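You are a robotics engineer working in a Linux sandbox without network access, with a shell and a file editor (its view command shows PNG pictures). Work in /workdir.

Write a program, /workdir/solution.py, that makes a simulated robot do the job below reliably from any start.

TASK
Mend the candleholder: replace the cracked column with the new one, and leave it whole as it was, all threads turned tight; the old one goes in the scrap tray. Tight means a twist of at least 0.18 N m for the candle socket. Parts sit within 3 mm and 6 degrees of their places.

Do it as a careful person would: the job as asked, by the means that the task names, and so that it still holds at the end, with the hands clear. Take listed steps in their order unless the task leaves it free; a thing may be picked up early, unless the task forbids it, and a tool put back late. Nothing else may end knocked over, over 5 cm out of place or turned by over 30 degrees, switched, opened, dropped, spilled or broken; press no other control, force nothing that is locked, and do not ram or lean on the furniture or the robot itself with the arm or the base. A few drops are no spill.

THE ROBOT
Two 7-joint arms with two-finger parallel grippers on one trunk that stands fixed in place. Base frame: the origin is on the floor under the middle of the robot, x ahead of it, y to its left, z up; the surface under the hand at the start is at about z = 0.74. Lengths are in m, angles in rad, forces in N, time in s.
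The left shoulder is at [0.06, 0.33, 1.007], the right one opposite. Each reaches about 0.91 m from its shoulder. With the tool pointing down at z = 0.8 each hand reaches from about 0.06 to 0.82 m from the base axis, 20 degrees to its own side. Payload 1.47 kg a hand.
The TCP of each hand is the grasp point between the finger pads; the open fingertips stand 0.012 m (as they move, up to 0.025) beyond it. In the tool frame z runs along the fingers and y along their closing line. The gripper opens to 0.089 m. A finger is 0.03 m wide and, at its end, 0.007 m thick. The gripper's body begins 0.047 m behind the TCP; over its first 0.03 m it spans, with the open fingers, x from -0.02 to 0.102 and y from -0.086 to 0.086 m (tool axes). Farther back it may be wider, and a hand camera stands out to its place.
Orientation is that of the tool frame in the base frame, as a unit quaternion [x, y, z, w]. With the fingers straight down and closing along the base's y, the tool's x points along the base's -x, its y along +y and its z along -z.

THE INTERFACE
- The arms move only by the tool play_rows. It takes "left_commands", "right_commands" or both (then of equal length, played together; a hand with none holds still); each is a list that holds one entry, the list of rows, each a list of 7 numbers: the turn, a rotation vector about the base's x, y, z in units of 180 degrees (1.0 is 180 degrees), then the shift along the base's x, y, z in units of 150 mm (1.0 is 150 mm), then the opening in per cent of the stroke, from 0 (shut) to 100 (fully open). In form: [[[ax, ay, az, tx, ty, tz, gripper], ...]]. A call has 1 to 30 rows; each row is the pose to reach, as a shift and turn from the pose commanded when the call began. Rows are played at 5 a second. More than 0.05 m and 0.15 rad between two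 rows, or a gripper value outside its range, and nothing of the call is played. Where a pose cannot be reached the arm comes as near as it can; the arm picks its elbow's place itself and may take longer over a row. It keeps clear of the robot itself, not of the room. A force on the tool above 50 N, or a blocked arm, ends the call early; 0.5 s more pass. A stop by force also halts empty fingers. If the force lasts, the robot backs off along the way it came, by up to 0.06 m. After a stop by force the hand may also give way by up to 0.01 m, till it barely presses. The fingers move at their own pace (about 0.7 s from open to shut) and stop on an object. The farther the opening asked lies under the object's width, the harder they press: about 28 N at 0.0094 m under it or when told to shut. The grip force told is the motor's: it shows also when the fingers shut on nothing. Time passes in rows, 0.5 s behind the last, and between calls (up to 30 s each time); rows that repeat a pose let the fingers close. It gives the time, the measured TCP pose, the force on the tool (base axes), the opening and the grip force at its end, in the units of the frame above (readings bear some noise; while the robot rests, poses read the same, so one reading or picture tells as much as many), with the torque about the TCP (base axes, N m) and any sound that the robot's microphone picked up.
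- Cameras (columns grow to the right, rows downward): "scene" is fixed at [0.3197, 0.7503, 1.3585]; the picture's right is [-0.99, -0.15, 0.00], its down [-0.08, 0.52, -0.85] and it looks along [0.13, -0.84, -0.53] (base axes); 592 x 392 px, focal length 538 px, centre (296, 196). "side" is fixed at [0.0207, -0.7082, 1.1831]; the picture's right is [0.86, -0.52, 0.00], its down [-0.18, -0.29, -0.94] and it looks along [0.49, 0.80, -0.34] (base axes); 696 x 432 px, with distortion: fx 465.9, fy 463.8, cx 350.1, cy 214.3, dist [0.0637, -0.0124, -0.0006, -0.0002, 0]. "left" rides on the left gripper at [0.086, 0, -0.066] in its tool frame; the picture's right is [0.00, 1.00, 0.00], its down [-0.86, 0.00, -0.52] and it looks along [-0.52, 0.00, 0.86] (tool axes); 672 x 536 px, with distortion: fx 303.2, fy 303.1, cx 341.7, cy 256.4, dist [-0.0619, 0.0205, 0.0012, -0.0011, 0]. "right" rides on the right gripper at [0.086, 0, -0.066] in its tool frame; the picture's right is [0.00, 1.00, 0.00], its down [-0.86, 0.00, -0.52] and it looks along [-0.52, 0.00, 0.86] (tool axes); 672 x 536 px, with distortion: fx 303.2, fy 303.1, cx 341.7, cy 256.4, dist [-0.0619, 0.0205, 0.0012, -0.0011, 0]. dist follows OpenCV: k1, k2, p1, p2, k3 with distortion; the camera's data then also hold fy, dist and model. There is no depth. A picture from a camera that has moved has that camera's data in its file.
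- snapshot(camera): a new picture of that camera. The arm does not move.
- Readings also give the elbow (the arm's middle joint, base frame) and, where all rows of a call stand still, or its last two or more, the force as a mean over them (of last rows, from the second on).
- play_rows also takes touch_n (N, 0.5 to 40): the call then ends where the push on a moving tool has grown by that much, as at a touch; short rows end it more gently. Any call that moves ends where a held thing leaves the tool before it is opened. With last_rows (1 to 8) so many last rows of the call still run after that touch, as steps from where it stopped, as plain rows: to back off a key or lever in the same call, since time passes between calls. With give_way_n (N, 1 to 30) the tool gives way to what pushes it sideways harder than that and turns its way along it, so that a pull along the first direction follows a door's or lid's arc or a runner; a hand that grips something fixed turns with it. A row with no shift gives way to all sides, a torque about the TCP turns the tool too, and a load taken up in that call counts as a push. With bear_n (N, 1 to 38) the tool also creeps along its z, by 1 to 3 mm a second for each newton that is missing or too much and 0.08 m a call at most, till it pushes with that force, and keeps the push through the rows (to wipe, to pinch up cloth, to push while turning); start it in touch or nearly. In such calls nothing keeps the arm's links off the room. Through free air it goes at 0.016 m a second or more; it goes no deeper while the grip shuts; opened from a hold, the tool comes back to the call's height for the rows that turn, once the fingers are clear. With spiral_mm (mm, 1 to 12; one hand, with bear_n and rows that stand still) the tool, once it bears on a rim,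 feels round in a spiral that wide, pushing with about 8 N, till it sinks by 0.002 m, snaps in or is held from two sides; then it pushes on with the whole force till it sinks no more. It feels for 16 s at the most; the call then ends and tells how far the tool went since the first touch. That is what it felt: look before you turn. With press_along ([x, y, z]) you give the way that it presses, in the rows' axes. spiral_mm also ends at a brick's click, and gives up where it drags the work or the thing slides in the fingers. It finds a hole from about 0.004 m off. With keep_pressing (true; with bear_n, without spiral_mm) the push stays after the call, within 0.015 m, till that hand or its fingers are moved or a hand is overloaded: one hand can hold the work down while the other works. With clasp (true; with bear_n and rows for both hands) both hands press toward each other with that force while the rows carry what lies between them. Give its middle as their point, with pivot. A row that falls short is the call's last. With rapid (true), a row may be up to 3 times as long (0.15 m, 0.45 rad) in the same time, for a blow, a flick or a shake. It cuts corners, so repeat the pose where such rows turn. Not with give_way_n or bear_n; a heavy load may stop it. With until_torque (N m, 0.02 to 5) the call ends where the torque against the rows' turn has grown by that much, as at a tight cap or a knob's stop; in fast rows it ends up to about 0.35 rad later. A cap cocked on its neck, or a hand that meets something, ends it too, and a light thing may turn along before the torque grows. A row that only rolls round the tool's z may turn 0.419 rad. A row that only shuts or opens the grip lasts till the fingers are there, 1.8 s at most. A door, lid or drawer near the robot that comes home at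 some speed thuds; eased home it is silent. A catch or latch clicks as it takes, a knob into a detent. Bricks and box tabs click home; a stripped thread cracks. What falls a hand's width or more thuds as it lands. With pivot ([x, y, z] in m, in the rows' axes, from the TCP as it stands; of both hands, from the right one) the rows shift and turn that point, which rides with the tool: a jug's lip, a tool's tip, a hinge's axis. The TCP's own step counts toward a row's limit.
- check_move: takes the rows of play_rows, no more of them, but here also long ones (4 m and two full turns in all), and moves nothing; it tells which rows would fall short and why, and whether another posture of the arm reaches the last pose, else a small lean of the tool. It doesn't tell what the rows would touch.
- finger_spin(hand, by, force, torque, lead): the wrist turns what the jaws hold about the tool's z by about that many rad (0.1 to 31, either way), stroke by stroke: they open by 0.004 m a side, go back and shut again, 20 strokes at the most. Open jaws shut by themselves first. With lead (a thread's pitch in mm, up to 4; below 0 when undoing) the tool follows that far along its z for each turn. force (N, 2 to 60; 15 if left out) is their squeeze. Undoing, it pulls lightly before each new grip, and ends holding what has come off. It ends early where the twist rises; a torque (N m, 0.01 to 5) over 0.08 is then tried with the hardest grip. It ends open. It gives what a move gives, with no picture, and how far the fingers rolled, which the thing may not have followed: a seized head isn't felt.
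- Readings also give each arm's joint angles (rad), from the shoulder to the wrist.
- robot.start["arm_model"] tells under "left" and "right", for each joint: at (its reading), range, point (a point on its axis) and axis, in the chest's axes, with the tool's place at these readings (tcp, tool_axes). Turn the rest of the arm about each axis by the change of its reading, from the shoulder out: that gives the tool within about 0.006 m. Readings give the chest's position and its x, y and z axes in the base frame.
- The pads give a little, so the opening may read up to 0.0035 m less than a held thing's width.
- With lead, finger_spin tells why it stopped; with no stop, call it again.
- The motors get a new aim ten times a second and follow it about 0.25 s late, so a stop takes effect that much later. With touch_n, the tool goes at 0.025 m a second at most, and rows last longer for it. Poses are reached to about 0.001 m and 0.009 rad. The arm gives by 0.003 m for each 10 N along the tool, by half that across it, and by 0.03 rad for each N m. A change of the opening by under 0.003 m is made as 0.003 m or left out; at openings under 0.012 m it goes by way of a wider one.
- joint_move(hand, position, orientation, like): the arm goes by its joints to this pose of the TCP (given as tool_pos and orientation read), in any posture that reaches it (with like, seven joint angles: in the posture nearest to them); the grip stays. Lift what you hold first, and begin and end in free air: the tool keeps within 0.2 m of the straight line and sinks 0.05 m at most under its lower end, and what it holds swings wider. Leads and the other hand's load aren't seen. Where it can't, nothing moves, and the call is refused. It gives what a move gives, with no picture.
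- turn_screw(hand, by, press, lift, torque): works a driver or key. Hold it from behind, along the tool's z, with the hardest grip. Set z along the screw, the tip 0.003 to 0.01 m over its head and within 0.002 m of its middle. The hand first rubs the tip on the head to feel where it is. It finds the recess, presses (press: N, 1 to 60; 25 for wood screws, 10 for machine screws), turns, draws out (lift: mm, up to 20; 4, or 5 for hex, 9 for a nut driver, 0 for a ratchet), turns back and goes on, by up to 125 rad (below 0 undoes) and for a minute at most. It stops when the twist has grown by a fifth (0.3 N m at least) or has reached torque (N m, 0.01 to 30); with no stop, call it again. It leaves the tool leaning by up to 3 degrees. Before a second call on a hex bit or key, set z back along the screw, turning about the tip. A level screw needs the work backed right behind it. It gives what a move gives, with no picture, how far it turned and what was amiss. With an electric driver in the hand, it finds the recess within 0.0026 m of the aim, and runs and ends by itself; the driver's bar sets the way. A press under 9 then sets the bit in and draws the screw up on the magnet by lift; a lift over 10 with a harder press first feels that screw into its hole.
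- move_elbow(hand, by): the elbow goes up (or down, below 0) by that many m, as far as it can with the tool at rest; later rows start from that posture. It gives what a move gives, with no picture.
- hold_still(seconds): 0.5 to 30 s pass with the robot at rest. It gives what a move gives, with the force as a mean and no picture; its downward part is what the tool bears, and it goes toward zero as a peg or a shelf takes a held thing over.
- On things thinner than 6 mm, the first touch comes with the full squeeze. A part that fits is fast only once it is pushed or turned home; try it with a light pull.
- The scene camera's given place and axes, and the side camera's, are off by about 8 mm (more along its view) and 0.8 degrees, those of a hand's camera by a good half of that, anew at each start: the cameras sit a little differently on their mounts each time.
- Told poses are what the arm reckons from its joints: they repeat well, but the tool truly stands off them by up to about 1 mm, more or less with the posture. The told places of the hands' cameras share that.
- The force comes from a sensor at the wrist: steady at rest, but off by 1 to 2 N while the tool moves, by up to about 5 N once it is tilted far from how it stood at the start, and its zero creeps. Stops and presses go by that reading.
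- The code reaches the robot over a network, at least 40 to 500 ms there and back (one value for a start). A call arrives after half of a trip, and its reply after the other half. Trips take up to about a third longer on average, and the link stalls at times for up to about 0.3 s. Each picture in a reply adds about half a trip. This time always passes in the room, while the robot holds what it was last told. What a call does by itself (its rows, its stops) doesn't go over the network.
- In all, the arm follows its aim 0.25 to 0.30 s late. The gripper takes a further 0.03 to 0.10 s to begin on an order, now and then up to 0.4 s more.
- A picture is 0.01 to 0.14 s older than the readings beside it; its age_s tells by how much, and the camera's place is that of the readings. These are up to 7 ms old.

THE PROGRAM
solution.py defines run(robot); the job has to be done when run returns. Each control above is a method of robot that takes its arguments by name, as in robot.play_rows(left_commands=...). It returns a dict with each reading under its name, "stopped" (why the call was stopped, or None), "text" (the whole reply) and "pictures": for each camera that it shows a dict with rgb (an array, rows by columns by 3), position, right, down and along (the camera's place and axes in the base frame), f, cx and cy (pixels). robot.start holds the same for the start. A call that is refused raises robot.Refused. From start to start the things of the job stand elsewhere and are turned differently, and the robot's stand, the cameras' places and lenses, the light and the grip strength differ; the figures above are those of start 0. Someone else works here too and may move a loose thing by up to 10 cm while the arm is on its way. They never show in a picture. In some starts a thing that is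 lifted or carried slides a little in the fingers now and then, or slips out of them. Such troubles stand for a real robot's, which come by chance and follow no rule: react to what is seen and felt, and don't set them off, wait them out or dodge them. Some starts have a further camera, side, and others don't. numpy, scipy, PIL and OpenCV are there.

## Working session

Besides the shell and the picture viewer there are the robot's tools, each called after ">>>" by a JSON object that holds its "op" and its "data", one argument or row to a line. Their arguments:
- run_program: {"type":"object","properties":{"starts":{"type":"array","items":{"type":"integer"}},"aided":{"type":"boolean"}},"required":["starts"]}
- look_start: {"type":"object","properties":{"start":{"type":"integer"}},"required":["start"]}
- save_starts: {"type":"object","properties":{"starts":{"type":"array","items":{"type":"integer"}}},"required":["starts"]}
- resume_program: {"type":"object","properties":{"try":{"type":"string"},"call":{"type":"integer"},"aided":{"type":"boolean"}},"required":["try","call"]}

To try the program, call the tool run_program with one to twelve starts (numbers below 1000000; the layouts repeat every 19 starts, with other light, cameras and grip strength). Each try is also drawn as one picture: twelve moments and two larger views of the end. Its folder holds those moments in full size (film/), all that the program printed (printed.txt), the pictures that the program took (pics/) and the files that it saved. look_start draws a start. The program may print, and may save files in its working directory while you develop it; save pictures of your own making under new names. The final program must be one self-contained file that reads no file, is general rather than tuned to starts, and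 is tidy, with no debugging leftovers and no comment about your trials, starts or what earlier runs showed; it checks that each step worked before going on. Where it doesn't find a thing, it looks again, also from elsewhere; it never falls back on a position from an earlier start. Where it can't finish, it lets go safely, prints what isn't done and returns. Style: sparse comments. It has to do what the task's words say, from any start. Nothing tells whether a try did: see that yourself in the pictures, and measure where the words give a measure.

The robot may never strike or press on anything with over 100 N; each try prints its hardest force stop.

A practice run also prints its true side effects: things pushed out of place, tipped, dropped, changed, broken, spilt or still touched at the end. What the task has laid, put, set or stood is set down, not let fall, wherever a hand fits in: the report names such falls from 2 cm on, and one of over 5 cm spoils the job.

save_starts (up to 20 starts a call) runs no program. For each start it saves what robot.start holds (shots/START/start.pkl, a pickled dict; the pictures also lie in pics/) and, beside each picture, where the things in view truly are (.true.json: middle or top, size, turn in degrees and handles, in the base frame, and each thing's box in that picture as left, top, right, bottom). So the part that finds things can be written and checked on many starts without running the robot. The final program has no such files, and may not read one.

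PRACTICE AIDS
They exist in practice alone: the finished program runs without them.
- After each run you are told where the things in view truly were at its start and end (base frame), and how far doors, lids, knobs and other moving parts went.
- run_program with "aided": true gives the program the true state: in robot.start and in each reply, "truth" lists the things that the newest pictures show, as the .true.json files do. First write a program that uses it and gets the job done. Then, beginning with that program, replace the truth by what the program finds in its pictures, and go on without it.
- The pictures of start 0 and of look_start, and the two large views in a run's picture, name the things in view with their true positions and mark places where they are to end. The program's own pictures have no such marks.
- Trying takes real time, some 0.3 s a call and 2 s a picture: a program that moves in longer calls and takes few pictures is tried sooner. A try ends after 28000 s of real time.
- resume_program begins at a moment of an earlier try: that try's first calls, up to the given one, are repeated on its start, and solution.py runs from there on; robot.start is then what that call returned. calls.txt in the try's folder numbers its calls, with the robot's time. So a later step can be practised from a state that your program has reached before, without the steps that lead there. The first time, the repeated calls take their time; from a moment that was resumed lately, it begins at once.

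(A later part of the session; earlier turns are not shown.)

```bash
        other = self.right if needed is self.left else self.left
        if not needed.reaches(thing.middle) and not other.reaches(thing.middle):
            raise Stuck(f'the {part.name} is out of reach')
        self.use(needed if needed.reaches(thing.middle) else other, part)
        if self.arm is needed and not thing.upright and deliver != self.discard:
            self.stand_up(part)
            return False
        self.pick(part)
        return self.arm is needed

    def use(self, arm, part=None):
        """Changes to this arm; its camera is measured on the part before its first use."""
        if arm is not self.arm:
            self.rest(self.arm)
            self.arm = arm
        if not arm.camera.sets:
            views = list(itertools.islice(self.look_outs(arm), 2))
            thing, score = search(views[:1], part, self.loose[part].middle, 0.15, [self.loose[part].axis])
            self.loose[part] = thing if score > 0.6 else self.loose[part]
            thing = arm.camera.calibrate(views + self.circle(arm, self.loose[part], 3), self.loose[part], [])
            if not thing:
                del self.loose[part]
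                raise Mishap('it is not where it was')
            self.loose[part] = thing

    def grasp(self, part, thing):
        arm = self.arm
        arm.jaws(0)
        if not 0.6 * part.radius < arm.width / 2 < (part.radius + 0.003 if thing.upright else STROKE):
            arm.release()
            raise Mishap('the fingers did not close on it')
        load = arm.in_hand(thing)
        arm.load = arm.taken = load.moved([0, -load.middle[1], 0])

    def inspect(self):
        """Measures how the load sits in the fingers. Gives the view and how far the load has slid since it was taken."""
        arm = self.arm
        view, held = arm.look(self.things()), arm.held
        x, y, z = arm.turn.as_matrix().T
        freedom = np.vstack([np.column_stack([[x, y, z], np.zeros((3, 3))]) * 0.001, np.r_[0, 0, 0, y * 0.02]])

        def merit(guess):
            misfit = max(abs(arm.in_hand(guess).span(arm.width) - arm.width - 0.001) - 0.0025, 0)
            return view.agreement(guess, 0.25) - 100 * misfit - 3 * np.linalg.norm(guess.middle - held.middle)

        best = fit([view], held, freedom, (3, 2, 2))
        if merit(best) < 0.8 and arm.taken.axis[2] < -0.9:
            guesses = [held.moved(x * side - UP * down, y * lean) for down in np.arange(-0.008, 0.06, 0.004)
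                       for side in (-0.008, 0, 0.008) for lean in np.arange(-0.6, 0.61, 0.2)]
            guesses = [fit([view], guess, 4 * freedom) for guess in sorted(guesses, key=merit)[-8:]]
            best = max(guesses + [best], key=lambda guess: merit(guess) + 0.1 * (guess is best))
        if merit(best) < 0.4:
            return view, np.inf
        arm.load = arm.in_hand(best)
        return view, max(np.linalg.norm(arm.load.middle - arm.taken.middle),
                         0.04 * np.linalg.norm(arm.load.axis - arm.taken.axis))

    def take_off(self, part):
        arm = self.left
        arm.jaws(part.gap)
        self.sight_holder()
        place = level(self.foot.base, part.seat + part.hold)
        self.travel(arm, level(place, arm.place[2]), self.choose_yaw(arm, place, self.foot)[0])
        if arm.go(place, pace=0.005, touch_n=5) or not self.check_foot(arm.look()):
            arm.shift(UP * 0.07)
            raise Mishap('the candleholder is not where it was')
        arm.settle(level(self.foot.base, place[2]))
        rise = self.unscrew() if part is self.socket else 0
        self.stack.remove(part)
        self.grasp(part, part.at(level(self.foot.base, part.seat + rise)))
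        self.draw_off(part)

    def draw_off(self, part):
        """Lifts the load straight up until it is seen to be clear of the holder; if it won't come, puts it back."""
        arm, top = self.left, self.holder().top
        for _ in range(3):
            stuck = arm.shift(UP * (top + 0.025 - arm.held.bottom), 0.005, touch_n=6)
            if self.inspect()[1] == np.inf:
                arm.shift(UP * 0.05, 0.005, touch_n=6)
                return
            if stuck or arm.held.bottom < top - 0.008:
                arm.shift(UP * (part.seat - 0.01 - arm.held.bottom), 0.004, touch_n=7)
                arm.release()
                raise Mishap('it did not come off cleanly')
            if arm.held.bottom > top + 0.018:
                return

    def regrip(self, wrist, rise):
        """A new grip on the socket, which stands so much over its seat, with the wrist at this angle."""
        arm = self.left
        arm.jaws(0.042)
        arm.roll_to(wrist)
        if not self.check_foot(arm.look()):
            arm.shift(UP * 0.06)
            raise Mishap('the candleholder is not where it was')
        arm.settle(level(self.foot.base, self.socket.seat + self.socket.hold + np.clip(rise, 0.001, THREAD)))
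        arm.jaws(0)

    def unscrew(self):
        """Turns the socket until a light pull lifts it; gives its height over the seat."""
        arm = self.left
        for stroke in range(10):
            self.regrip(-SWEEP / 2, stroke * SWEEP * LEAD)
            # a firm push keeps the foot from turning while the thread is still tight
            firm = 0.8 if stroke == 0 else 0
            if firm:
                arm.roll(firm, 0.1, bear_n=12)
            arm.roll(SWEEP - firm, 0.35, bear_n=2)
            height = arm.place[2]
            if (stroke + 1) * SWEEP * LEAD > THREAD and not arm.shift(UP * 0.006, 0.001, touch_n=3.5):
                return THREAD + arm.place[2] - height
        raise Stuck('the candle socket does not come off')

    def screw_on(self):
        arm = self.left
        turned = min(0.9, arm.wrist + 2.6)
        arm.roll(-turned, bear_n=4)
        for _ in range(10):
            self.regrip(SWEEP / 2, THREAD - turned * LEAD)
            slack, wrist = arm.torque, arm.wrist
            stopped = arm.roll(-SWEEP, 0.25, bear_n=10, until_torque=0.15)
            turned += wrist - arm.wrist
            if stopped and self.tighten(slack):
                return
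        raise Stuck('the candle socket does not get tight')

    def tighten(self, slack):
        """Turns on in small steps until the twist is well over what is asked, or grows no more."""
        arm, twists = self.left, [0.0]
        while len(twists) < 16 and arm.wrist > -2.8 and twists[-1] < 0.3:
            arm.roll(-0.07, 0.04, bear_n=8, keep_pressing=True)
            twists.append(arm.torque - max(slack, 0))
            if max(twists[:-2], default=0) > max(TIGHT, *twists[-2:]):
                break
        print(f'The candle socket took a twist of {max(twists):.2f} N m.')
        return max(twists) > TIGHT

    def grip_options(self, thing):
        """Yaws to take a lying part with, best across its axis, and the opening for each."""
        if abs(thing.axis[2]) > 0.5:
            return None
        turns = np.radians([180, 0, 165, -165, 15, -15, 150, -150, 30, -30, 90, -90, 135, -135, 45, -45])
        widths = thing.height * np.abs(np.sin(turns)) + 2 * thing.radius * np.abs(np.cos(turns))
        return [(bearing(thing.axis) + turn, min(width + 0.025, STROKE))
                for turn, width in zip(turns, widths) if width < STROKE - 0.012]

    def sight_part(self, part):
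        """Hovers over the part, turned so as to take it, and measures its place."""
        arm = self.arm
        arm.jaws(part.gap)
        for _ in range(4):
            thing = self.loose[part]
            place = thing.grip_place(0)
            yaw, opening = self.choose_yaw(arm, place, part, self.grip_options(thing))
            self.travel(arm, level(place, thing.top + 0.045), yaw)
            view = arm.look(self.things(part))
            for radius in 0.04, 0.15:
                found, score = search([view], part, thing.middle, radius, [thing.axis])
                if score > 0.7:
                    break
            else:
                break
            self.loose[part] = found
            if distance(found.middle, thing.middle) < 0.012:
                if abs(opening - arm.width) > 0.004:
                    arm.jaws(opening)
                return self.loose.pop(part)
            if not arm.reaches(found.middle):
                raise Mishap('it has been moved out of reach')
        del self.loose[part]
        raise Mishap('it is not where it was')

    def pick(self, part):
        """Takes the part from the table, from above."""
        arm = self.arm
        thing = self.sight_part(part)
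        arm.go(level(thing.grip_place(0), arm.place[2]))
        blocked = arm.go(thing.grip_place(0), pace=0.005, touch_n=5)
        view = arm.look(self.things())
        thing = fit([view], thing)
        if view.agreement(thing, 0.3) < 0.55 or blocked and arm.place[2] > thing.grip_place(0)[2] + 0.003:
            arm.shift(UP * 0.07)
            raise Mishap('it is not where it was')
        arm.settle(thing.grip_place(0))
        self.grasp(part, thing)
        arm.shift(UP * 0.03, 0.01)

    def stand_up(self, part):
        """Lays a fallen part out in the open, top outward; if it is there, turns it a quarter toward upright."""
        arm = self.arm
        thing, spot = self.loose[part], self.roomy_spot(arm, part)
        outward = bearing(thing.axis) if abs(thing.axis[2]) < 0.5 else arm.azimuth(thing.middle)
        if distance(thing.middle, spot) > 0.05 or abs(wrap(outward - arm.azimuth(spot))) > 0.45:
            self.pick(part)
            best = arm.azimuth(spot) - np.arctan2(arm.load.axis[1], -arm.load.axis[0] - 0.01)
            options = [(best + turn, arm.width) for turn in (0, 0.8, -0.8)]
            self.carry(spot, TABLE, self.choose_yaw(arm, level(spot, 1), None, options)[0])
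            self.leave(part, self.set_down(spot, TABLE))
            return
        thing = self.sight_part(part)
        yaw = np.pi + (bearing(thing.axis) if abs(thing.axis[2]) < 0.5 else outward)
        place = thing.grip_place(yaw, LEAN)
        arm.follow([np.array([*place + facing(yaw, LEAN).apply([0, 0, -0.07]), arm.unwound(place, yaw), LEAN])])
        arm.go(place, LEAN, 0.005, touch_n=4)
        self.grasp(part, thing)
        arm.go(arm.place + UP * (0.03 + max(part.waist, part.radius)), LEAN, 0.01)
        goal = 0 if thing.tilt < 2.5 else part.lying_tilt()
        self.leave(part, self.set_down(place[:2], TABLE, max(LEAN + goal - thing.tilt, -1.2)))

    def carry(self, xy, floor, yaw=None):
        """Brings the load a little over the floor, with the hand so turned that it can go on down."""
        arm = self.arm
        if yaw is None:
            yaw = self.choose_yaw(arm, level(xy, floor + arm.drop))[0]
        self.travel(arm, level(xy, (TABLE if floor == TABLE else TRAY_RIM) + 0.028 + arm.drop), yaw)

    def set_down(self, xy, floor, pitch=None):
        """Sets the load on the floor by touch and lets go; gives it as it should rest there."""
        arm = self.arm
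        if pitch is None:
            self.inspect()
            lean = np.arctan2(arm.load.axis[0], -arm.load.axis[2])
            pitch = -lean if 0.05 < abs(lean) and arm.taken.axis[2] < -0.9 else 0
            pitch = min(pitch, LEAN)
        arm.go(arm.place + UP * max(floor + 0.02 - arm.held.bottom, 0), pitch)
        arm.go(arm.place + level(xy - arm.held.middle[:2], 0), pitch)
        if not arm.shift(UP * (floor - 0.03 - arm.held.bottom), 0.004, touch_n=3):
            raise Mishap('it did not touch down')
        if arm.held.bottom > floor + 0.006 and self.inspect()[1] < np.inf and arm.held.bottom > floor + 0.01:
            self.room[distance(GRID, xy) < 0.1] = 0
            arm.shift(UP * 0.03)
            raise Mishap('something is in its way')
        held = arm.held
        arm.release()
        if abs(pitch) > 0.2:
            arm.go(level(arm.place, held.top + 0.06), pitch)
            arm.go(level(held.middle, held.top + 0.06))
        return held.resting(held.middle, max(held.attitudes(), key=lambda axis: axis @ held.axis), floor)

    def leave(self, part, thing):
        """Checks that the part rests where it was put."""
        found, score = search([self.arm.look(self.things())], part, thing.middle, 0.04, [thing.axis])
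        if score > 0.7 and thing.upright:
            self.loose[part] = found
        elif not self.identify(self.arm, part, found if score > 0.7 else thing):
            raise Mishap('it does not rest where it was put')

    def park(self, part):
        relay = self.arm is self.right or part is self.old
        spot = self.free_spot(part, [self.left, self.right] if relay else [self.left])
        self.carry(spot, TABLE)
        self.leave(part, self.set_down(spot, TABLE))

    def tray_spot(self, arm):
        """The tray's middle, or a place a little nearer if that is far."""
        middle = self.tray[0]
        return middle + unit(arm.shoulder - middle) * np.clip(distance(middle, arm.shoulder) - REACH + 0.02, 0, 0.018)

    def discard(self, part):
        arm = self.arm
        if np.linalg.norm(arm.load.middle - arm.taken.middle) > 0.015:
            raise Mishap('it has slid in the fingers')
        for _ in range(4):
            spot = self.tray_spot(arm)
            if not arm.reaches(spot):
                raise Mishap('the tray is out of reach')
            self.carry(spot, TRAY_FLOOR)
            self.find_tray(arm, arm.look())
            if distance(self.tray_spot(arm), arm.place) < 0.015:
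                self.leave(part, self.set_down(self.tray_spot(arm), TRAY_FLOOR))
                if distance(self.loose[part].middle, self.tray[0]) < TRAY_HALF:
                    return
                break
        raise Mishap('it is not in the tray')

    def assemble(self, part):
        """Lowers the load onto the holder and feels that it is home."""
        arm = self.left
        home, top = part.seat + (THREAD if part is self.socket else 0), self.holder().top
        if self.inspect()[1] > 0.002:
            raise Mishap('it has slid in the fingers')
        for _ in range(4):
            yaw = self.choose_yaw(arm, level(self.foot.base, home + arm.drop), self.foot)[0]
            self.travel(arm, level(self.foot.base, top + 0.025 + arm.drop), yaw)
            view, slide = self.inspect()
            if slide > 0.0025:
                raise Mishap('it has slid in the fingers')
            if not self.check_foot(view):
                self.find_holder([view])
                continue
            arm.settle(arm.place + level(self.foot.base, top + 0.004) - arm.held.base)
            if self.push_home(home):
                arm.load = None
                self.stack.append(part)
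                if part is self.socket:
                    self.screw_on()
                arm.release()
                return
            self.draw_off(part)
        raise Mishap('it does not go home')

    def push_home(self, home):
        """Lowers the load till it bears, feeling for the hole if it stops on a rim; tells whether it is home."""
        arm = self.left
        for feel in False, True:
            if feel:
                arm.play(np.zeros((5, 6)), bear_n=8, spiral_mm=4)
                if abs(arm.held.base[2] - home) < 0.002:
                    return True
            bears = arm.shift(UP * (home - 0.006 - arm.held.base[2]), 0.004, touch_n=7)
            if not bears or arm.held.base[2] < home + 0.0025:
                return bears
        return False

    def finish(self):
        """Sets down whatever is still held and takes the hand clear."""
        arm = self.arm
        if arm.load:
            try:
                self.park(arm.load)
            except (Mishap, Stuck):
                if arm.load:
                    arm.shift(UP * (TABLE - 0.02 - arm.held.bottom), 0.005, touch_n=3)
        if arm.grip == 0:
            arm.release()
        self.rest(arm)


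def run(robot):
    job = Job(robot)
    try:
        job.mend()
        print('The candleholder is mended.')
    except (Stuck, Mishap, robot.Refused) as reason:
        print(f'Stopped: {reason}. Not done:', '; '.join(step[0] for step in job.steps))
    try:
        job.finish()
    except (Mishap, robot.Refused) as reason:
        print(f'The hand could not be taken clear: {reason}.')
E
git mv 2>/dev/null; mv src/e_job.py src/old_e_job.py; sed -i 's#src/e_job.py#src/e_bench.py src/f_job.py#' build.sh
python - <<'E'
s=open('/workdir/src/a_head.py').read()
s=s.replace("PLAIN = 0.18","TIGHT = 0.22\nLEAN = 0.55\nPLAIN = 0.18");open('/workdir/src/a_head.py','w').write(s)
s=open('/workdir/src/z_debug.py').read()
a=s.index("_trace(Job, 'inspect'");b=s.index("_run = run")
s=s[:a]+'''_trace(Job, 'inspect', lambda s, r: log('  insp', s.arm.load.name, 'slide %.1f' % (r[1] * 1e3), '%.2f' % r[0].agreement(s.arm.held, .25), 'd', (s.arm.load.middle - s.arm.taken.middle) * 1e3, 'lean %.1f' % np.degrees(s.arm.load.axis[0] - s.arm.taken.axis[0]), 'err', _err(s.arm.held, _N[s.arm.load.name]), _S['n'] - 1))
_trace(Bench, 'identify', lambda s, r, arm, part, t: log('  ident', part.name, r, r and (s.loose[part].middle, s.loose[part].axis, _err(s.loose[part], _N[part.name])), 'true tilt', _S['T'].get(_N[part.name], {}).get('tilt'), _S['n'] - 1))
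_trace(Bench, 'find', lambda s, r, arm, part, n: log('  found', part.name, 'on seat' if part in s.stack else 'loose'))
_trace(Job, 'handle', lambda s, r, part, d: log('DONE', d.__name__, part.name))
'''+s[b:]
open('/workdir/src/z_debug.py','w').write(s)
s=open('/workdir/dv.py').read()
s=s.replace("    v.tag=","    v.screen([]);v.tag=")
open('/workdir/dv.py','w').write(s)
E
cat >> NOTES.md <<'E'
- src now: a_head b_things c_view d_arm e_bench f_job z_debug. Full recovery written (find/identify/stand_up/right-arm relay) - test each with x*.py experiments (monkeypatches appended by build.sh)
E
./build.sh
```

```text
1243 solution.py
```

>>> {"op": "run_program", "data": {
  "starts": [9,7,4,1],
  "aided": true
}}

```text
start 9: the program ran to its end; ended at 579 s after 346 calls; force stops 0; side effects: none; picture: runs/015_start9/film.png
truly, at the start (base frame, m): marble foot middle [0.517, 0.265, 0.796], turned -85.0 degrees; new column middle [0.297, 0.14, 0.775], turned -10.0 degrees; brass gallery middle [0.517, 0.265, 0.846], turned -85.0 degrees; beeswax stub middle [0.517, 0.265, 0.889], turned -85.0 degrees; glass chimney middle [0.517, 0.265, 0.902], turned -85.0 degrees; candle socket middle [0.517, 0.265, 0.862], turned -85.0 degrees; cracked column middle [0.517, 0.265, 0.803], turned -85.0 degrees; lamp scrap top [0.374, -0.063, 0.744], turned 71.0 degrees; scrap tray middle [0.374, -0.063, 0.754], turned 71.0 degrees
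truly, at the end (base frame, m): marble foot middle [0.518, 0.265, 0.796], turned -85.0 degrees; new column middle [0.518, 0.266, 0.803], turned -11.0 degrees; brass gallery middle [0.518, 0.265, 0.846], turned -86.0 degrees; beeswax stub middle [0.518, 0.265, 0.889], turned -96.0 degrees; glass chimney middle [0.519, 0.266, 0.902], turned -85.0 degrees; candle socket middle [0.518, 0.265, 0.862], turned 52.0 degrees; cracked column middle [0.372, -0.07, 0.779], turned -82.0 degrees; lamp scrap top [0.374, -0.063, 0.744], turned 71.0 degrees
Trouble with the candle: it is not in the fingers.
The candle socket took a twist of 0.31 N m.
The candleholder is mended.
t 578.9 calls 346 pics 76 cpu 24

start 7: the program ran to its end; ended at 633 s after 376 calls; force stops 0; side effects: none; picture: runs/015_start7/film.png
truly, at the start (base frame, m): marble foot middle [0.505, 0.253, 0.796], turned -77.0 degrees; new column middle [0.59, -0.052, 0.775], turned 115.0 degrees; brass gallery middle [0.505, 0.253, 0.846], turned -77.0 degrees; beeswax stub middle [0.505, 0.253, 0.889], turned -77.0 degrees; glass chimney middle [0.505, 0.253, 0.902], turned -77.0 degrees; candle socket middle [0.505, 0.253, 0.862], turned -77.0 degrees; cracked column middle [0.505, 0.253, 0.803], turned -77.0 degrees; lamp scrap top [0.53, -0.22, 0.744], turned -90.0 degrees; scrap tray middle [0.53, -0.22, 0.754], turned -90.0 degrees
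truly, at the end (base frame, m): marble foot middle [0.507, 0.248, 0.796], turned -77.0 degrees; new column middle [0.507, 0.248, 0.803], turned 97.0 degrees; brass gallery middle [0.506, 0.248, 0.846], turned -76.0 degrees; beeswax stub middle [0.507, 0.248, 0.889], turned -92.0 degrees; glass chimney middle [0.507, 0.248, 0.902], turned -78.0 degrees; candle socket middle [0.507, 0.248, 0.862], turned 135.0 degrees; cracked column middle [0.531, -0.212, 0.779], turned -64.0 degrees; lamp scrap top [0.53, -0.22, 0.744], turned -90.0 degrees
Trouble with the candle socket: it has slid in the fingers.
Trouble with the candle socket: it has slid in the fingers.
The candle socket took a twist of 0.31 N m.
The candleholder is mended.
t 632.7 calls 376 pics 92 cpu 31

start 4: the program ran to its end; ended at 358 s after 199 calls; force stops 0; side effects: none; picture: runs/015_start4/film.png
truly, at the start (base frame, m): marble foot middle [0.386, 0.154, 0.796], turned -168.0 degrees; new column middle [0.47, 0.026, 0.775], turned -154.0 degrees; brass gallery middle [0.386, 0.154, 0.846], turned -168.0 degrees; beeswax stub middle [0.386, 0.154, 0.889], turned -168.0 degrees; glass chimney middle [0.386, 0.154, 0.902], turned -168.0 degrees; candle socket middle [0.386, 0.154, 0.862], turned -168.0 degrees; cracked column middle [0.386, 0.154, 0.803], turned -168.0 degrees; lamp scrap top [0.38, -0.17, 0.744], turned -90.0 degrees; scrap tray middle [0.38, -0.17, 0.754], turned -90.0 degrees
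truly, at the end (base frame, m): marble foot middle [0.394, 0.161, 0.796], turned -169.0 degrees; new column middle [0.47, 0.026, 0.775], turned -154.0 degrees; brass gallery middle [0.433, 0.4, 0.748], turned -58.0 degrees; beeswax stub middle [0.336, 0.319, 0.77], turned -153.0 degrees; glass chimney middle [0.511, 0.271, 0.8], turned -152.0 degrees; candle socket middle [0.303, -0.002, 0.76], turned -118.0 degrees; cracked column middle [0.394, 0.161, 0.803], turned 133.0 degrees; lamp scrap top [0.38, -0.17, 0.744], turned -90.0 degrees
Trouble with the cracked column: it is not in the fingers.
Stopped: the cracked column is not to be seen. Not done: put the cracked column in the tray; fit the new column; fit the gallery; fit the candle socket; fit the candle; fit the chimney
t 357.7 calls 199 pics 49 cpu 35

start 1: the program ran to its end; ended at 453 s after 237 calls; force stops 0; side effects: none; picture: runs/015_start1/film.png
truly, at the start (base frame, m): marble foot middle [0.326, 0.03, 0.796], turned -56.0 degrees; new column middle [0.317, -0.222, 0.775], turned -170.0 degrees; brass gallery middle [0.326, 0.03, 0.846], turned -56.0 degrees; beeswax stub middle [0.326, 0.03, 0.889], turned -56.0 degrees; glass chimney middle [0.326, 0.03, 0.902], turned -56.0 degrees; candle socket middle [0.326, 0.03, 0.862], turned -56.0 degrees; cracked column middle [0.326, 0.03, 0.803], turned -56.0 degrees; lamp scrap top [0.504, -0.07, 0.744], turned -18.0 degrees; scrap tray middle [0.504, -0.07, 0.754], turned -18.0 degrees
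truly, at the end (base frame, m): marble foot middle [0.327, 0.03, 0.797], turned -56.0 degrees; new column middle [0.317, -0.222, 0.775], turned -170.0 degrees; brass gallery middle [0.528, 0.239, 0.748], turned 18.0 degrees; beeswax stub middle [0.512, 0.11, 0.77], turned -56.0 degrees; glass chimney middle [0.384, 0.191, 0.8], turned -57.0 degrees; candle socket middle [0.24, -0.112, 0.76], turned -125.0 degrees; cracked column middle [0.508, -0.069, 0.779], turned -57.0 degrees; lamp scrap top [0.504, -0.07, 0.744], turned -18.0 degrees
Trouble with the cracked column: it does not rest where it was put.
Stopped: the cracked column is not to be seen. Not done: put the cracked column in the tray; fit the new column; fit the gallery; fit the candle socket; fit the candle; fit the chimney
t 452.9 calls 237 pics 71 cpu 58
```

```bash
cd /workdir; cat build.sh; wc -l src/*; cat src/a_head.py src/b_things.py
```

```text
#!/bin/bash
# build.sh [final | experiment.py]
cd /workdir
cat src/a_head.py src/b_things.py src/c_view.py src/d_arm.py src/e_bench.py src/f_job.py > solution.py
[ "$1" = final ] || cat src/z_debug.py $1 >> solution.py
python -c "import ast;ast.parse(open('solution.py').read())"; wc -l solution.py
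   67 src/a_head.py
  126 src/a_vis.py
  136 src/b_things.py
  230 src/c_view.py
  114 src/d_arm.py
  243 src/e_bench.py
  377 src/f_job.py
  448 src/old_e_job.py
  126 src/old_vis.py
   76 src/z_debug.py
 1943 total
"""Mends the candleholder: takes it apart, swaps the column and builds it up again."""
import copy
import itertools

import cv2
import numpy as np
from scipy import ndimage
from scipy.optimize import least_squares
from scipy.spatial.transform import Rotation as Rot

TABLE = 0.74
UP = np.array([0.0, 0.0, 1.0])
DOWN = Rot.from_quat([0, 1, 0, 0])
STROKE, REACH = 0.089, 0.68
TRAY_HALF, TRAY_FLOOR, TRAY_RIM = 0.0625, TABLE + 0.004, TABLE + 0.028
THREAD, LEAD, SWEEP = 0.005, 0.00125 / (2 * np.pi), 4.5
TIGHT = 0.22
LEAN = 0.55
PLAIN = 0.18
CELL = 0.004
GRID = np.stack(np.meshgrid(np.arange(0.08, 0.92, CELL), np.arange(-0.56, 0.8, CELL), indexing='ij'), -1)
SLIDING = np.diag([0.01, 0.01, 0, 0, 0, 0.15])[[0, 1, 5]]


class Mishap(Exception):
    """A step went wrong and can be tried again."""


class Stuck(Exception):
    """The job can't be finished."""


def unit(v):
    return v / np.maximum(np.linalg.norm(v, axis=-1, keepdims=True), 1e-12)


def distance(a, b):
    return np.linalg.norm(np.asarray(a)[..., :2] - np.asarray(b)[..., :2], axis=-1)


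def wrap(angle):
    return (angle + np.pi) % (2 * np.pi) - np.pi


def bearing(v):
    return np.arctan2(v[1], v[0])


def heading(angle):
    return np.stack([np.cos(angle), np.sin(angle), np.zeros_like(angle)], -1)


def facing(yaw, pitch=0.0):
    """The tool's orientation; with pitch above zero the fingers lean toward the heading."""
    return Rot.from_euler('ZY', [yaw, -pitch]) * DOWN


def fingertip(opening):
    """How far the fingers reach beyond the TCP."""
    return np.sqrt(0.055 ** 2 - (0.0355 - (STROKE - opening) / 2) ** 2) - 0.03


def level(xy, z):
    xy = np.asarray(xy)[..., :2]
    return np.concatenate([xy, np.full(xy.shape[:-1] + (1,), z)], -1)


class Solid:
    """A turned thing: its profile as (radius, height) in mm, the range of its tint, and its pose."""

    def __init__(self, name, profile, tint=None, seat=0):
        self.name, self.tint, self.seat = name, tint, TABLE + seat / 1000
        self.profile = np.array(profile) / 1000
        self.radius, self.height = self.profile.max(0)
        self.base, self.axis = None, UP

    @property
    def middle(self):
        return self.base + self.axis * self.height / 2

    @property
    def tilt(self):
        return np.arccos(np.clip(self.axis[2], -1, 1))

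    @property
    def bottom(self):
        return self.base[2] - self.support(-self.axis[2])

    @property
    def top(self):
        return self.base[2] + self.support(self.axis[2])

    def support(self, cosine):
        return np.max(self.profile @ [np.sqrt(max(1 - cosine ** 2, 0)), cosine])

    def at(self, base, axis=UP):
        other = copy.copy(self)
        other.base, other.axis = np.array(base, float), unit(np.array(axis, float))
        return other

    def moved(self, shift, turn=(0, 0, 0)):
        axis = Rot.from_rotvec(turn).apply(self.axis)
        return self.at(self.middle + shift - axis * self.height / 2, axis)

    def resting(self, xy, axis=UP, floor=TABLE):
        other = self.at(level(xy, floor) - axis * self.height / 2, axis)
        return other.moved(UP * (floor - other.bottom))

    def lying_tilt(self):
        return min(np.radians(np.arange(70, 111)), key=lambda t: self.support(-np.cos(t)) + np.cos(t) * self.height / 2)

    def hoops(self, grow=0.0, count=16):
        first = unit(np.cross(self.axis, [0.6, 0.7, 0.4]))
        circle = heading(np.linspace(0, 2 * np.pi, count, endpoint=False))[:, :2] @ [first, np.cross(self.axis, first)]
        radii, heights = self.profile.T
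        heights = heights + grow * np.linspace(-1, 1, len(heights))
        return self.base + heights[:, None, None] * self.axis + (radii + grow)[:, None, None] * circle

    def contour(self, eye, step=0.002):
        """Points on the silhouette as seen from the eye, and its direction there."""
        height = (eye - self.base) @ self.axis
        out = eye - self.base - height * self.axis + 1e-7 * np.cross(self.axis, [0.6, 0.7, 0.4])
        frame = np.array([unit(out), np.cross(self.axis, unit(out)), self.axis])
        far = np.linalg.norm(out)
        r, z = np.vstack([[0, self.profile[0, 1]], self.profile, [0, self.height]]).T
        cos = (r[:-1] * np.diff(z) + np.diff(r) * (height - z[:-1])) / (far * np.maximum(np.diff(z), 1e-9))
        path = np.column_stack([np.repeat(r, 2)[1:-1], np.repeat(z, 2)[1:-1], np.repeat(np.arccos(np.clip(cos, -1, 1)), 2)])
        d = np.diff(path, axis=0)
        length = np.sqrt(d[:, 0] ** 2 + d[:, 1] ** 2 + (path[1:, 0] * d[:, 2]) ** 2)
        length[::2] *= np.abs(cos) < 1
        run = np.r_[0, np.cumsum(length + 1e-12)]
        stations = np.arange(step / 2, run[-1], step)
        here, ahead = ([np.interp(s, run, column) for column in path.T] for s in (stations, stations + 1e-6))
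        here, ahead = (np.column_stack([pr * np.cos(pa), pr * np.sin(pa), pz]) for pr, pz, pa in (here, ahead))
        span = np.linspace(-1, 1, 81) * max(0.08, self.height)
        sight = here[:, None] + unit([far, 0, height] - here)[:, None] * span[:, None]
        wall = np.interp(sight[..., 2], z[1:-1], r[1:-1], 0, 0)
        keep = ~np.any(np.hypot(sight[..., 0], sight[..., 1]) < wall - 0.00015, 1)
        points, tangent = here[keep], unit(ahead - here)[keep]
        return (np.vstack([points, points * [1, -1, 1]]) @ frame + self.base,
                np.vstack([tangent, tangent * [-1, 1, -1]]) @ frame)


class Foot(Solid):
    """The marble foot, which is measured by its bright upper rim."""

    def contour(self, eye, step=0.002):
        radius, height = self.profile[1]
        angles = np.arange(0, 2 * np.pi, step / radius)
        return self.base + UP * height + radius * heading(angles), heading(angles + np.pi / 2)


class Part(Solid):
    """A part to handle. Heights over its bottom, in mm: hold for the TCP while it stands, waist for the pads while
    it lies, and mark for a dark spot, with its radius, that tells its ends apart. Gap is the opening to take it."""

    def __init__(self, name, profile, tint, seat, hold, waist, gap, mark=None):
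        super().__init__(name, profile, tint, seat)
        self.hold, self.waist, self.gap = hold / 1000, waist / 1000, gap / 1000
        self.mark = mark and np.array(mark) / 1000

    @property
    def upright(self):
        return self.tilt < 0.5

    def attitudes(self):
        tilt = self.lying_tilt()
        return [UP, -UP, *(np.sin(tilt) * heading(np.arange(0, 2 * np.pi, np.pi / 12)) + np.cos(tilt) * UP)]

    def grip_place(self, yaw, pitch=0.0):
        """Where the TCP goes to take the part as it rests."""
        if self.upright:
            return self.base + UP * self.hold
        waist = self.base + self.axis * (self.waist if self.tilt < 2.5 else min(self.waist, 0.025))
        depth = min(0.016, (waist[2] - self.bottom - 0.002 - 0.015 * np.sin(pitch)) / np.cos(pitch))
        return waist - facing(yaw, pitch).apply([0, 0, fingertip(2 * self.radius) - depth])

    def span(self, opening):
        """How wide the part, given in the tool frame, is between the pads."""
        heights = np.linspace(0, self.height, 60)
        x, _, z = (self.base + heights[:, None] * self.axis).T
        radii = np.interp(heights, *self.profile.T[::-1])
        return 2 * radii[(np.abs(x) < 0.017) & (z < fingertip(opening) + 0.001)].max(initial=0)


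def envelope(name, things):
    """One solid round things that stand on the same axis."""
    heights = np.arange(0, max(thing.seat + thing.height for thing in things) - TABLE + 1e-6, 0.002)
    radii = np.max([np.interp(heights + TABLE - thing.seat, *thing.profile.T[::-1], 0, 0) for thing in things], 0)
    profile = cv2.approxPolyDP((1000 * np.column_stack([radii, heights])).astype(np.float32), 0.8, False)
    return Solid(name, profile[:, 0].astype(float), (0.12, 4))


FOOT = [(56, 0), (56.3, 16), (52, 20)]
ROD = [(24, 0), (17, 8), (4, 8.5), (4, 93)]
COLUMN = [(16.2, 0), (21.1, 5.9), (25, 13.2), (27.4, 24.3), (26.4, 34.9), (21.5, 48.7), (15.8, 61.6), (17.4, 70)]
GALLERY = [(28.3, 0), (29.5, 4), (30.7, 17)]
SOCKET = [(11.5, 0), (13.1, 3), (8, 7.5), (8, 11), (12.4, 12.2), (14.8, 22), (14.7, 37), (15.1, 40)]
CANDLE = [(9.1, 0), (11.1, 4), (10.6, 56.8)]
CHIMNEY = [(25.2, 0), (25, 12), (27.8, 22), (30.8, 33), (31.8, 45), (30.7, 60), (26.3, 78), (23.4, 92), (22.2, 105),
           (23, 120)]
```

```bash
cd /workdir; cat src/c_view.py src/d_arm.py
```

```text
class View:
    """A hand camera's picture, with the camera's place corrected by the measured error of its mount."""

    def __init__(self, picture, mount, hand):
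        told = np.column_stack([picture[k] for k in ('right', 'down', 'along')])
        self.told = np.array(picture['position'], float), Rot.from_matrix(told).as_matrix()
        self.focal = np.array([picture['f'], picture.get('fy', picture['f'])], float)
        self.centre = np.array([picture['cx'], picture['cy']], float)
        self.dist = np.array(picture.get('dist', np.zeros(5)), float)
        self.hand = hand
        self.set_mount(mount)
        self.measure_colours(np.asarray(picture['rgb'], np.float32))

    def set_mount(self, mount):
        place, axes = self.told
        self.eye = place + axes @ mount[:3]
        self.axes = axes @ Rot.from_rotvec(mount[3:]).as_matrix()

    def measure_colours(self, rgb):
        """Tint and warmth are zero on the blue table, in light and shade, and in the tray; warmth is linear."""
        red, green, blue = cv2.split(cv2.GaussianBlur(rgb, (0, 0), 0.7))
        ratio = np.log((red + 4) / (blue + 4))
        lit = blue > min(45, np.median(blue))
        table = np.percentile(ratio[lit], 12)
        for _ in range(4):
            plain = lit & (np.abs(ratio - table) < 0.1)
            table = np.median(ratio[plain])
        self.red = (red + 4) * (blue + 4) > 1.25 * (green + 4) ** 2
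        backdrop = ndimage.binary_opening(self.red, np.ones((9, 9))) & (green > 25)
        self.tint = np.where(backdrop, 0, ratio - table)
        self.warmth = np.where(backdrop, 0, (red + 4) * np.exp(-table) - blue - 4) / (np.median(blue[plain]) + 4)
        self.grey = red + green + blue + 12

    def project(self, points):
        c = (points - self.eye) @ self.axes
        n = c[..., :2] / np.maximum(c[..., 2:], 0.25 * np.hypot(c[..., :1], c[..., 1:2]) + 1e-6)
        x, y = n[..., 0], n[..., 1]
        k1, k2, p1, p2, k3 = self.dist
        r2 = np.minimum(x * x + y * y, 3.0)
        radial = 1 + r2 * (k1 + r2 * (k2 + r2 * k3))
        u = x * radial + 2 * p1 * x * y + p2 * (r2 + 2 * x * x)
        v = y * radial + p1 * (r2 + 2 * y * y) + 2 * p2 * x * y
        return np.stack([u, v], -1) * self.focal + self.centre

    def screen(self, things, grow=0.003):
        """Leaves the hand, the picture's border and these things out of what is measured."""
        self.open = np.zeros(self.tint.shape, np.uint8)
        self.open[4:-55, 4:-4] = 1
        hoops = [thing.hoops(grow) for thing in things]
        for corners in self.hand + [np.vstack(pair) for h in hoops for pair in zip(h, h[1:])]:
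            if np.any((corners - self.eye) @ self.axes[:, 2] > 0):
                cv2.fillConvexPoly(self.open, cv2.convexHull(self.project(corners).astype(np.int32)), 0)

    def shows(self, px):
        return lookup(self.open, px) > 0

    def outline(self, thing, step=0.002):
        """The thing's contour: its points, their pixels and the outward normals there."""
        points, tangent = thing.contour(self.eye, step)
        px = self.project(points)
        return points, px, unit(self.project(points + 1e-4 * tangent) - px)[:, ::-1] * [-1, 1]

    def edges(self, thing, reach):
        """Contour points of the thing for which an edge is seen nearby, with that edge and its normal."""
        points, px, normal = self.outline(thing)
        t = np.arange(-reach - 2, reach + 2.01, 0.5)
        line = px[:, None] + normal[:, None] * t[:, None]
        values = sum(sample(self.warmth, line + normal[:, None, ::-1] * [-s, s]) for s in (-1.2, 0, 1.2)) / 3
        fall, t = values[:, :-4] - values[:, 4:], t[2:-2]
        best = 1 + np.argmax((fall * np.exp(-0.5 * (t / reach) ** 2))[:, 1:-1], 1)
        a, b, c = (fall[np.arange(len(px)), best + k] for k in (-1, 0, 1))
        offset = t[best] + 0.5 * np.clip(0.5 * (a - c) / np.minimum(a - 2 * b + c, -1e-6), -1, 1)
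        edge = px + normal * offset[:, None]
        good = self.shows(px) & self.shows(edge) & (b > min(0.4 * thing.tint[0], 0.07))
        if not isinstance(thing, Foot):
            good &= sample(self.tint, edge + 5 * normal) < min(PLAIN, 1.5 * thing.tint[0])
        return points[good], edge[good], normal[good]

    def agreement(self, thing, least=0.7, shifts=np.zeros(2)):
        """The share of the contour, shifted by so many pixels, with the thing's colour within and table without."""
        _, px, normal = self.outline(thing, 0.003)
        px = px + shifts[..., None, :]
        seen = self.shows(px)
        within, beyond = lookup(self.tint, px - 3 * normal), lookup(self.tint, px + 4 * normal)
        step = np.clip((within - beyond) / thing.tint[0], 0, 1) * (within < thing.tint[1]) * (beyond < PLAIN)
        return (step * seen).sum(-1) / np.maximum(seen.sum(-1), max(least * len(normal), 1))

    def darkness(self, part):
        """How much darker than its surroundings the place of the part's mark is."""
        spot = part.base + part.axis * part.mark[0]
        size = 2 * int(2 * part.mark[1] * self.focal[0] / np.linalg.norm(spot - self.eye)) + 3
        around = ndimage.grey_closing(self.grey, size)
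        return np.mean(sample(1 - self.grey / around, self.project(spot + part.axis * np.array([[-0.001], [0], [0.001]]))))


def lookup(image, px):
    at = np.clip(np.rint(px).astype(int), 0, np.array(image.shape[::-1]) - 1)
    return image[at[..., 1], at[..., 0]]


def sample(image, px):
    return ndimage.map_coordinates(image, [px[..., 1], px[..., 0]], order=1, mode='nearest')


def fit(views, thing, freedom=SLIDING, reaches=(6, 3, 2, 2)):
    """Moves the thing onto its edges; each row of freedom is a likely shift and turn."""
    start, amounts = thing, np.zeros(len(freedom))
    for reach in reaches:
        slopes, misses = [], []
        for view in views:
            points, edge, normal = view.edges(thing, reach)
            px = view.project(points)
            motion = freedom[:, None, :3] + np.cross(freedom[:, None, 3:], points - thing.middle)
            slopes.append(((view.project(points + 1e-3 * motion) - px) * normal).sum(-1).T / 1e-3)
            misses.append(((edge - px) * normal).sum(-1))
        slope = np.vstack(slopes)
        if len(slope) < 8:
            break
        miss = np.concatenate(misses) + slope @ amounts
        for _ in range(4):
            weight = 0.5 / (1 + ((miss - slope @ amounts) / (0.3 * reach)) ** 2)
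            amounts = np.linalg.solve(slope.T * weight @ slope + np.eye(len(freedom)), slope.T * weight @ miss)
        thing = start.moved(*np.split(amounts @ freedom, 2))
    return thing


def agreement(views, thing, least=0.7):
    return np.mean([view.agreement(thing, least) for view in views])


def search(views, thing, near, radius, axes=(UP,)):
    """The best place on the table for the thing within the radius, in any of these attitudes, and its agreement."""
    cells = GRID[::3, ::3].reshape(-1, 2)
    cells = cells[distance(cells, near) < radius]
    around = level(cells, TABLE)[:, None] + (max(thing.radius, thing.height / 2) + 0.02) * heading(np.arange(0, 6.2, 0.4))
    likely = np.zeros(len(cells), bool)
    for view in views:
        px = view.project(level(cells, TABLE + min(thing.radius, thing.height / 2)))
        tint = lookup(view.tint, px)
        alone = np.mean(lookup(view.tint, view.project(around)) < PLAIN, 1) > 0.35
        likely |= view.shows(px) & (tint > thing.tint[0]) & (tint < thing.tint[1]) & alone
    steps = level(np.mgrid[-8:9, -8:9].reshape(2, -1).T * 0.0022, 0)
    found = []
    for seed, axis in itertools.product(np.unique(np.round(cells[likely] / 0.024), axis=0) * 0.024, axes):
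        guess = thing.resting(seed, axis)
        scores = sum(view.agreement(guess, 0.7, view.project(guess.middle + steps) - view.project(guess.middle))
                     for view in views)
        found.append((scores.max(), guess.moved(steps[scores.argmax()])))
    found = [fit(views, guess) for _, guess in sorted(found, key=lambda f: -f[0])[:5 + len(axes) // 3]]
    return max(((guess, agreement(views, guess)) for guess in found), key=lambda f: f[1], default=(None, 0.0))


def right_way_round(views, part):
    """The part as found or end for end, whichever its outline and mark speak for."""
    twin = fit(views, part.resting(part.middle, part.axis * [-1, -1, 1] if abs(part.axis[2]) < 0.5 else -part.axis))

    def merit(guess):
        mark = 0 if part.mark is None else np.mean([view.darkness(guess) for view in views])
        return agreement(views, guess) + mark

    return max(part, twin, key=merit)


def search_tray(view):
    """The tray's middle and turn, or None."""
    px = view.project(level(GRID, TRAY_RIM))
    seen = view.shows(px).astype(np.float32)
    red = seen * lookup(view.red, px)
    window = np.moveaxis(np.mgrid[-30:31, -30:31], 0, -1) * CELL

    def share(votes, band):
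        band = band.astype(np.float32)
        return cv2.filter2D(votes, -1, band) / np.maximum(cv2.filter2D(seen, -1, band), 0.3 * band.sum())

    best = (0.75, None)
    for yaw in np.arange(0, np.pi / 2, 0.08):
        out = np.abs(window @ heading(np.array([yaw, yaw + np.pi / 2]))[:, :2].T).max(-1) - TRAY_HALF
        score = share(red, (out < 0) & (out > -0.02)) * share(seen - red, (out > 0) & (out < 0.02))
        if score.max() > best[0]:
            best = score.max(), (GRID.reshape(-1, 2)[score.argmax()], yaw)
    return best[1]


class Camera:
    """Learns how a hand camera sits on its mount, from sets of views of one standing thing."""

    def __init__(self):
        self.mount = np.zeros(6)
        self.sets, self.places = [], []

    def calibrate(self, views, thing, screens):
        """The thing at its measured place, or None where the views don't agree on one."""
        x = np.concatenate([self.mount] + self.places + [thing.base[:2]])
        for reach in (6, 3, 2) if self.sets else (20, 14, 8, 4, 2, 2):
            marks = []
            for view in views:
                view.set_mount(x[:6])
                view.screen([s.at(level(x[-2:], s.base[2])) for s in screens])
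                points, edge, normal = view.edges(thing, reach)
                if len(points) > 25:
                    marks.append((view, points - level(thing.base, 0), edge, normal))
                elif view in views[-2:]:
                    return None
            x = least_squares(self.misses, x, args=(self.sets + [marks],), loss='soft_l1', f_scale=0.3, x_scale=1e-3).x
            thing = thing.at(level(x[-2:], thing.base[2]), thing.axis)
        if max(np.median(np.abs(self.miss(x[:6], x[-2:], *mark))) for mark in marks) > 0.8:
            return None
        self.mount, self.places = x[:6], list(x[6:].reshape(-1, 2))
        self.sets.append(marks)
        return thing

    @staticmethod
    def miss(mount, place, view, offsets, edge, normal):
        view.set_mount(mount)
        return ((view.project(offsets + level(place, 0)) - edge) * normal).sum(1)

    def misses(self, x, sets):
        found = [self.miss(x[:6], place, *mark) for place, marks in zip(x[6:].reshape(-1, 2), sets) for mark in marks]
        return np.concatenate(found + [x[:3] / 0.02, x[3:6] / 0.03])


def hand_boxes(opening):
    """The corners of boxes round the fingers and their links, in the tool frame."""
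    half, tip = opening / 2, fingertip(opening)
    boxes = [(half - 0.001, half + 0.01, tip + 0.002, tip - 0.06), (half, half + 0.02, tip - 0.012, tip - 0.06),
             (half, half + 0.045, tip - 0.04, -0.06)]
    return [np.array([[x, side * y, z] for x in (-0.018, 0.018) for y in box[:2] for z in box[2:]])
            for side in (-1, 1) for box in boxes]


class Arm:
    """One arm. A pose is x, y, z, yaw and pitch; the load is kept in the tool frame."""

    def __init__(self, robot, side):
        self.robot, self.side = robot, side
        self.sense = 1 if side == 'left' else -1
        self.shoulder = np.array([0.06, 0.33 * self.sense])
        self.camera = Camera()
        self.grip = 100.0
        self.load = self.taken = None
        self.read(robot.start)

    def read(self, reply):
        self.place = np.array(reply[self.side + '_tool_pos'])
        self.turn = Rot.from_quat(reply[self.side + '_orientation'])
        self.width = reply[self.side + '_gripper_width']
        self.torque = reply[self.side + '_ft_torque'][2]
        self.wrist = reply[self.side + '_joint angles'][6]
        _, across, along = self.turn.as_matrix().T
        self.yaw = bearing(across) - np.pi / 2
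        self.pitch = np.arctan2(along @ heading(self.yaw), -along[2])

    @property
    def pose(self):
        return np.array([*self.place, self.yaw, self.pitch])

    @property
    def held(self):
        return self.load.at(self.place + self.turn.apply(self.load.base), self.turn.apply(self.load.axis))

    @property
    def drop(self):
        return self.place[2] - self.held.bottom

    def in_hand(self, part):
        back = self.turn.inv()
        return part.at(back.apply(part.base - self.place), back.apply(part.axis))

    def reaches(self, xy):
        return 0.15 < distance(xy, self.shoulder) < REACH

    def azimuth(self, xy):
        return bearing(xy[:2] - self.shoulder)

    def wrist_at(self, xy, yaw):
        return wrap(self.sense * (yaw - self.azimuth(xy)) - np.pi)

    def unwound(self, xy, yaw):
        """The yaw, give or take full turns, that the wrist reaches without passing its limit."""
        likely = self.yaw + wrap(self.azimuth(xy) - self.azimuth(self.place))
        likely += self.sense * (self.wrist_at(xy, yaw) - self.wrist)
        return likely + wrap(yaw - likely)

    def play(self, rows, **options):
        """Plays rows of turn and shift, and tells whether they were stopped."""
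        rows = [[*map(float, row[:3] / np.pi), *map(float, row[3:] / 0.15), self.grip] for row in np.array(rows)]
        reply = self.robot.play_rows(**{self.side + '_commands': [rows]}, **options)
        self.read(reply)
        if self.load and self.width < 0.012:
            self.load = None
            raise Mishap('it is not in the fingers')
        return reply['stopped'] is not None

    def follow(self, stations, pace=0.035, **options):
        yaw = self.yaw
        while len(stations):
            poses = [np.array([*self.place, yaw + wrap(self.yaw - yaw), self.pitch])]
            for station in stations:
                step = station - poses[-1]
                count = int(max(np.linalg.norm(step[:3]) / pace, np.linalg.norm(step[3:]) / 0.125)) + 1
                poses += list(np.linspace(poses[-1], station, count + 1)[1:])
            poses, stations = poses[1:24], poses[24:]
            rows = [np.r_[(facing(*pose[3:]) * self.turn.inv()).as_rotvec(), pose[:3] - self.place] for pose in poses]
            if self.play(rows if stations else rows + rows[-1:], **options):
                return True
            yaw = poses[-1][3]
        return False

    def go(self, place, pitch=0.0, pace=0.035, **options):
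        return self.follow([np.array([*place, self.yaw, pitch])], pace, **options)

    def shift(self, step, pace=0.035, **options):
        count = min(int(np.linalg.norm(step) / pace) + 1, 30)
        return self.play(np.linspace(np.zeros(6), np.r_[0, 0, 0, step], count + 1)[1:], **options)

    def settle(self, place):
        for _ in range(3):
            if np.linalg.norm(self.place - place) < 0.0005:
                break
            self.go(place)

    def roll(self, angle, pace=0.4, **options):
        count = int(np.ceil(abs(angle) / pace - 1e-9)) or 1
        return self.play(np.linspace(np.zeros(6), [0, 0, angle, 0, 0, 0], count + 1)[1:], **options)

    def roll_to(self, wrist):
        self.roll(self.sense * (wrist - self.wrist))

    def jaws(self, opening):
        self.grip = 100 * float(np.clip(opening / STROKE, 0, 1))
        self.play(np.zeros((2, 6)))

    def release(self):
        self.load = None
        self.jaws(self.width + 0.018)
        self.shift(self.turn.apply([0, 0, -0.065]))

    def look(self, screens=()):
        picture = self.robot.snapshot(camera=self.side)['pictures'][self.side]
        view = View(picture, self.camera.mount, [self.place + self.turn.apply(box) for box in hand_boxes(self.width)])
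        view.screen(screens)
        return view
```

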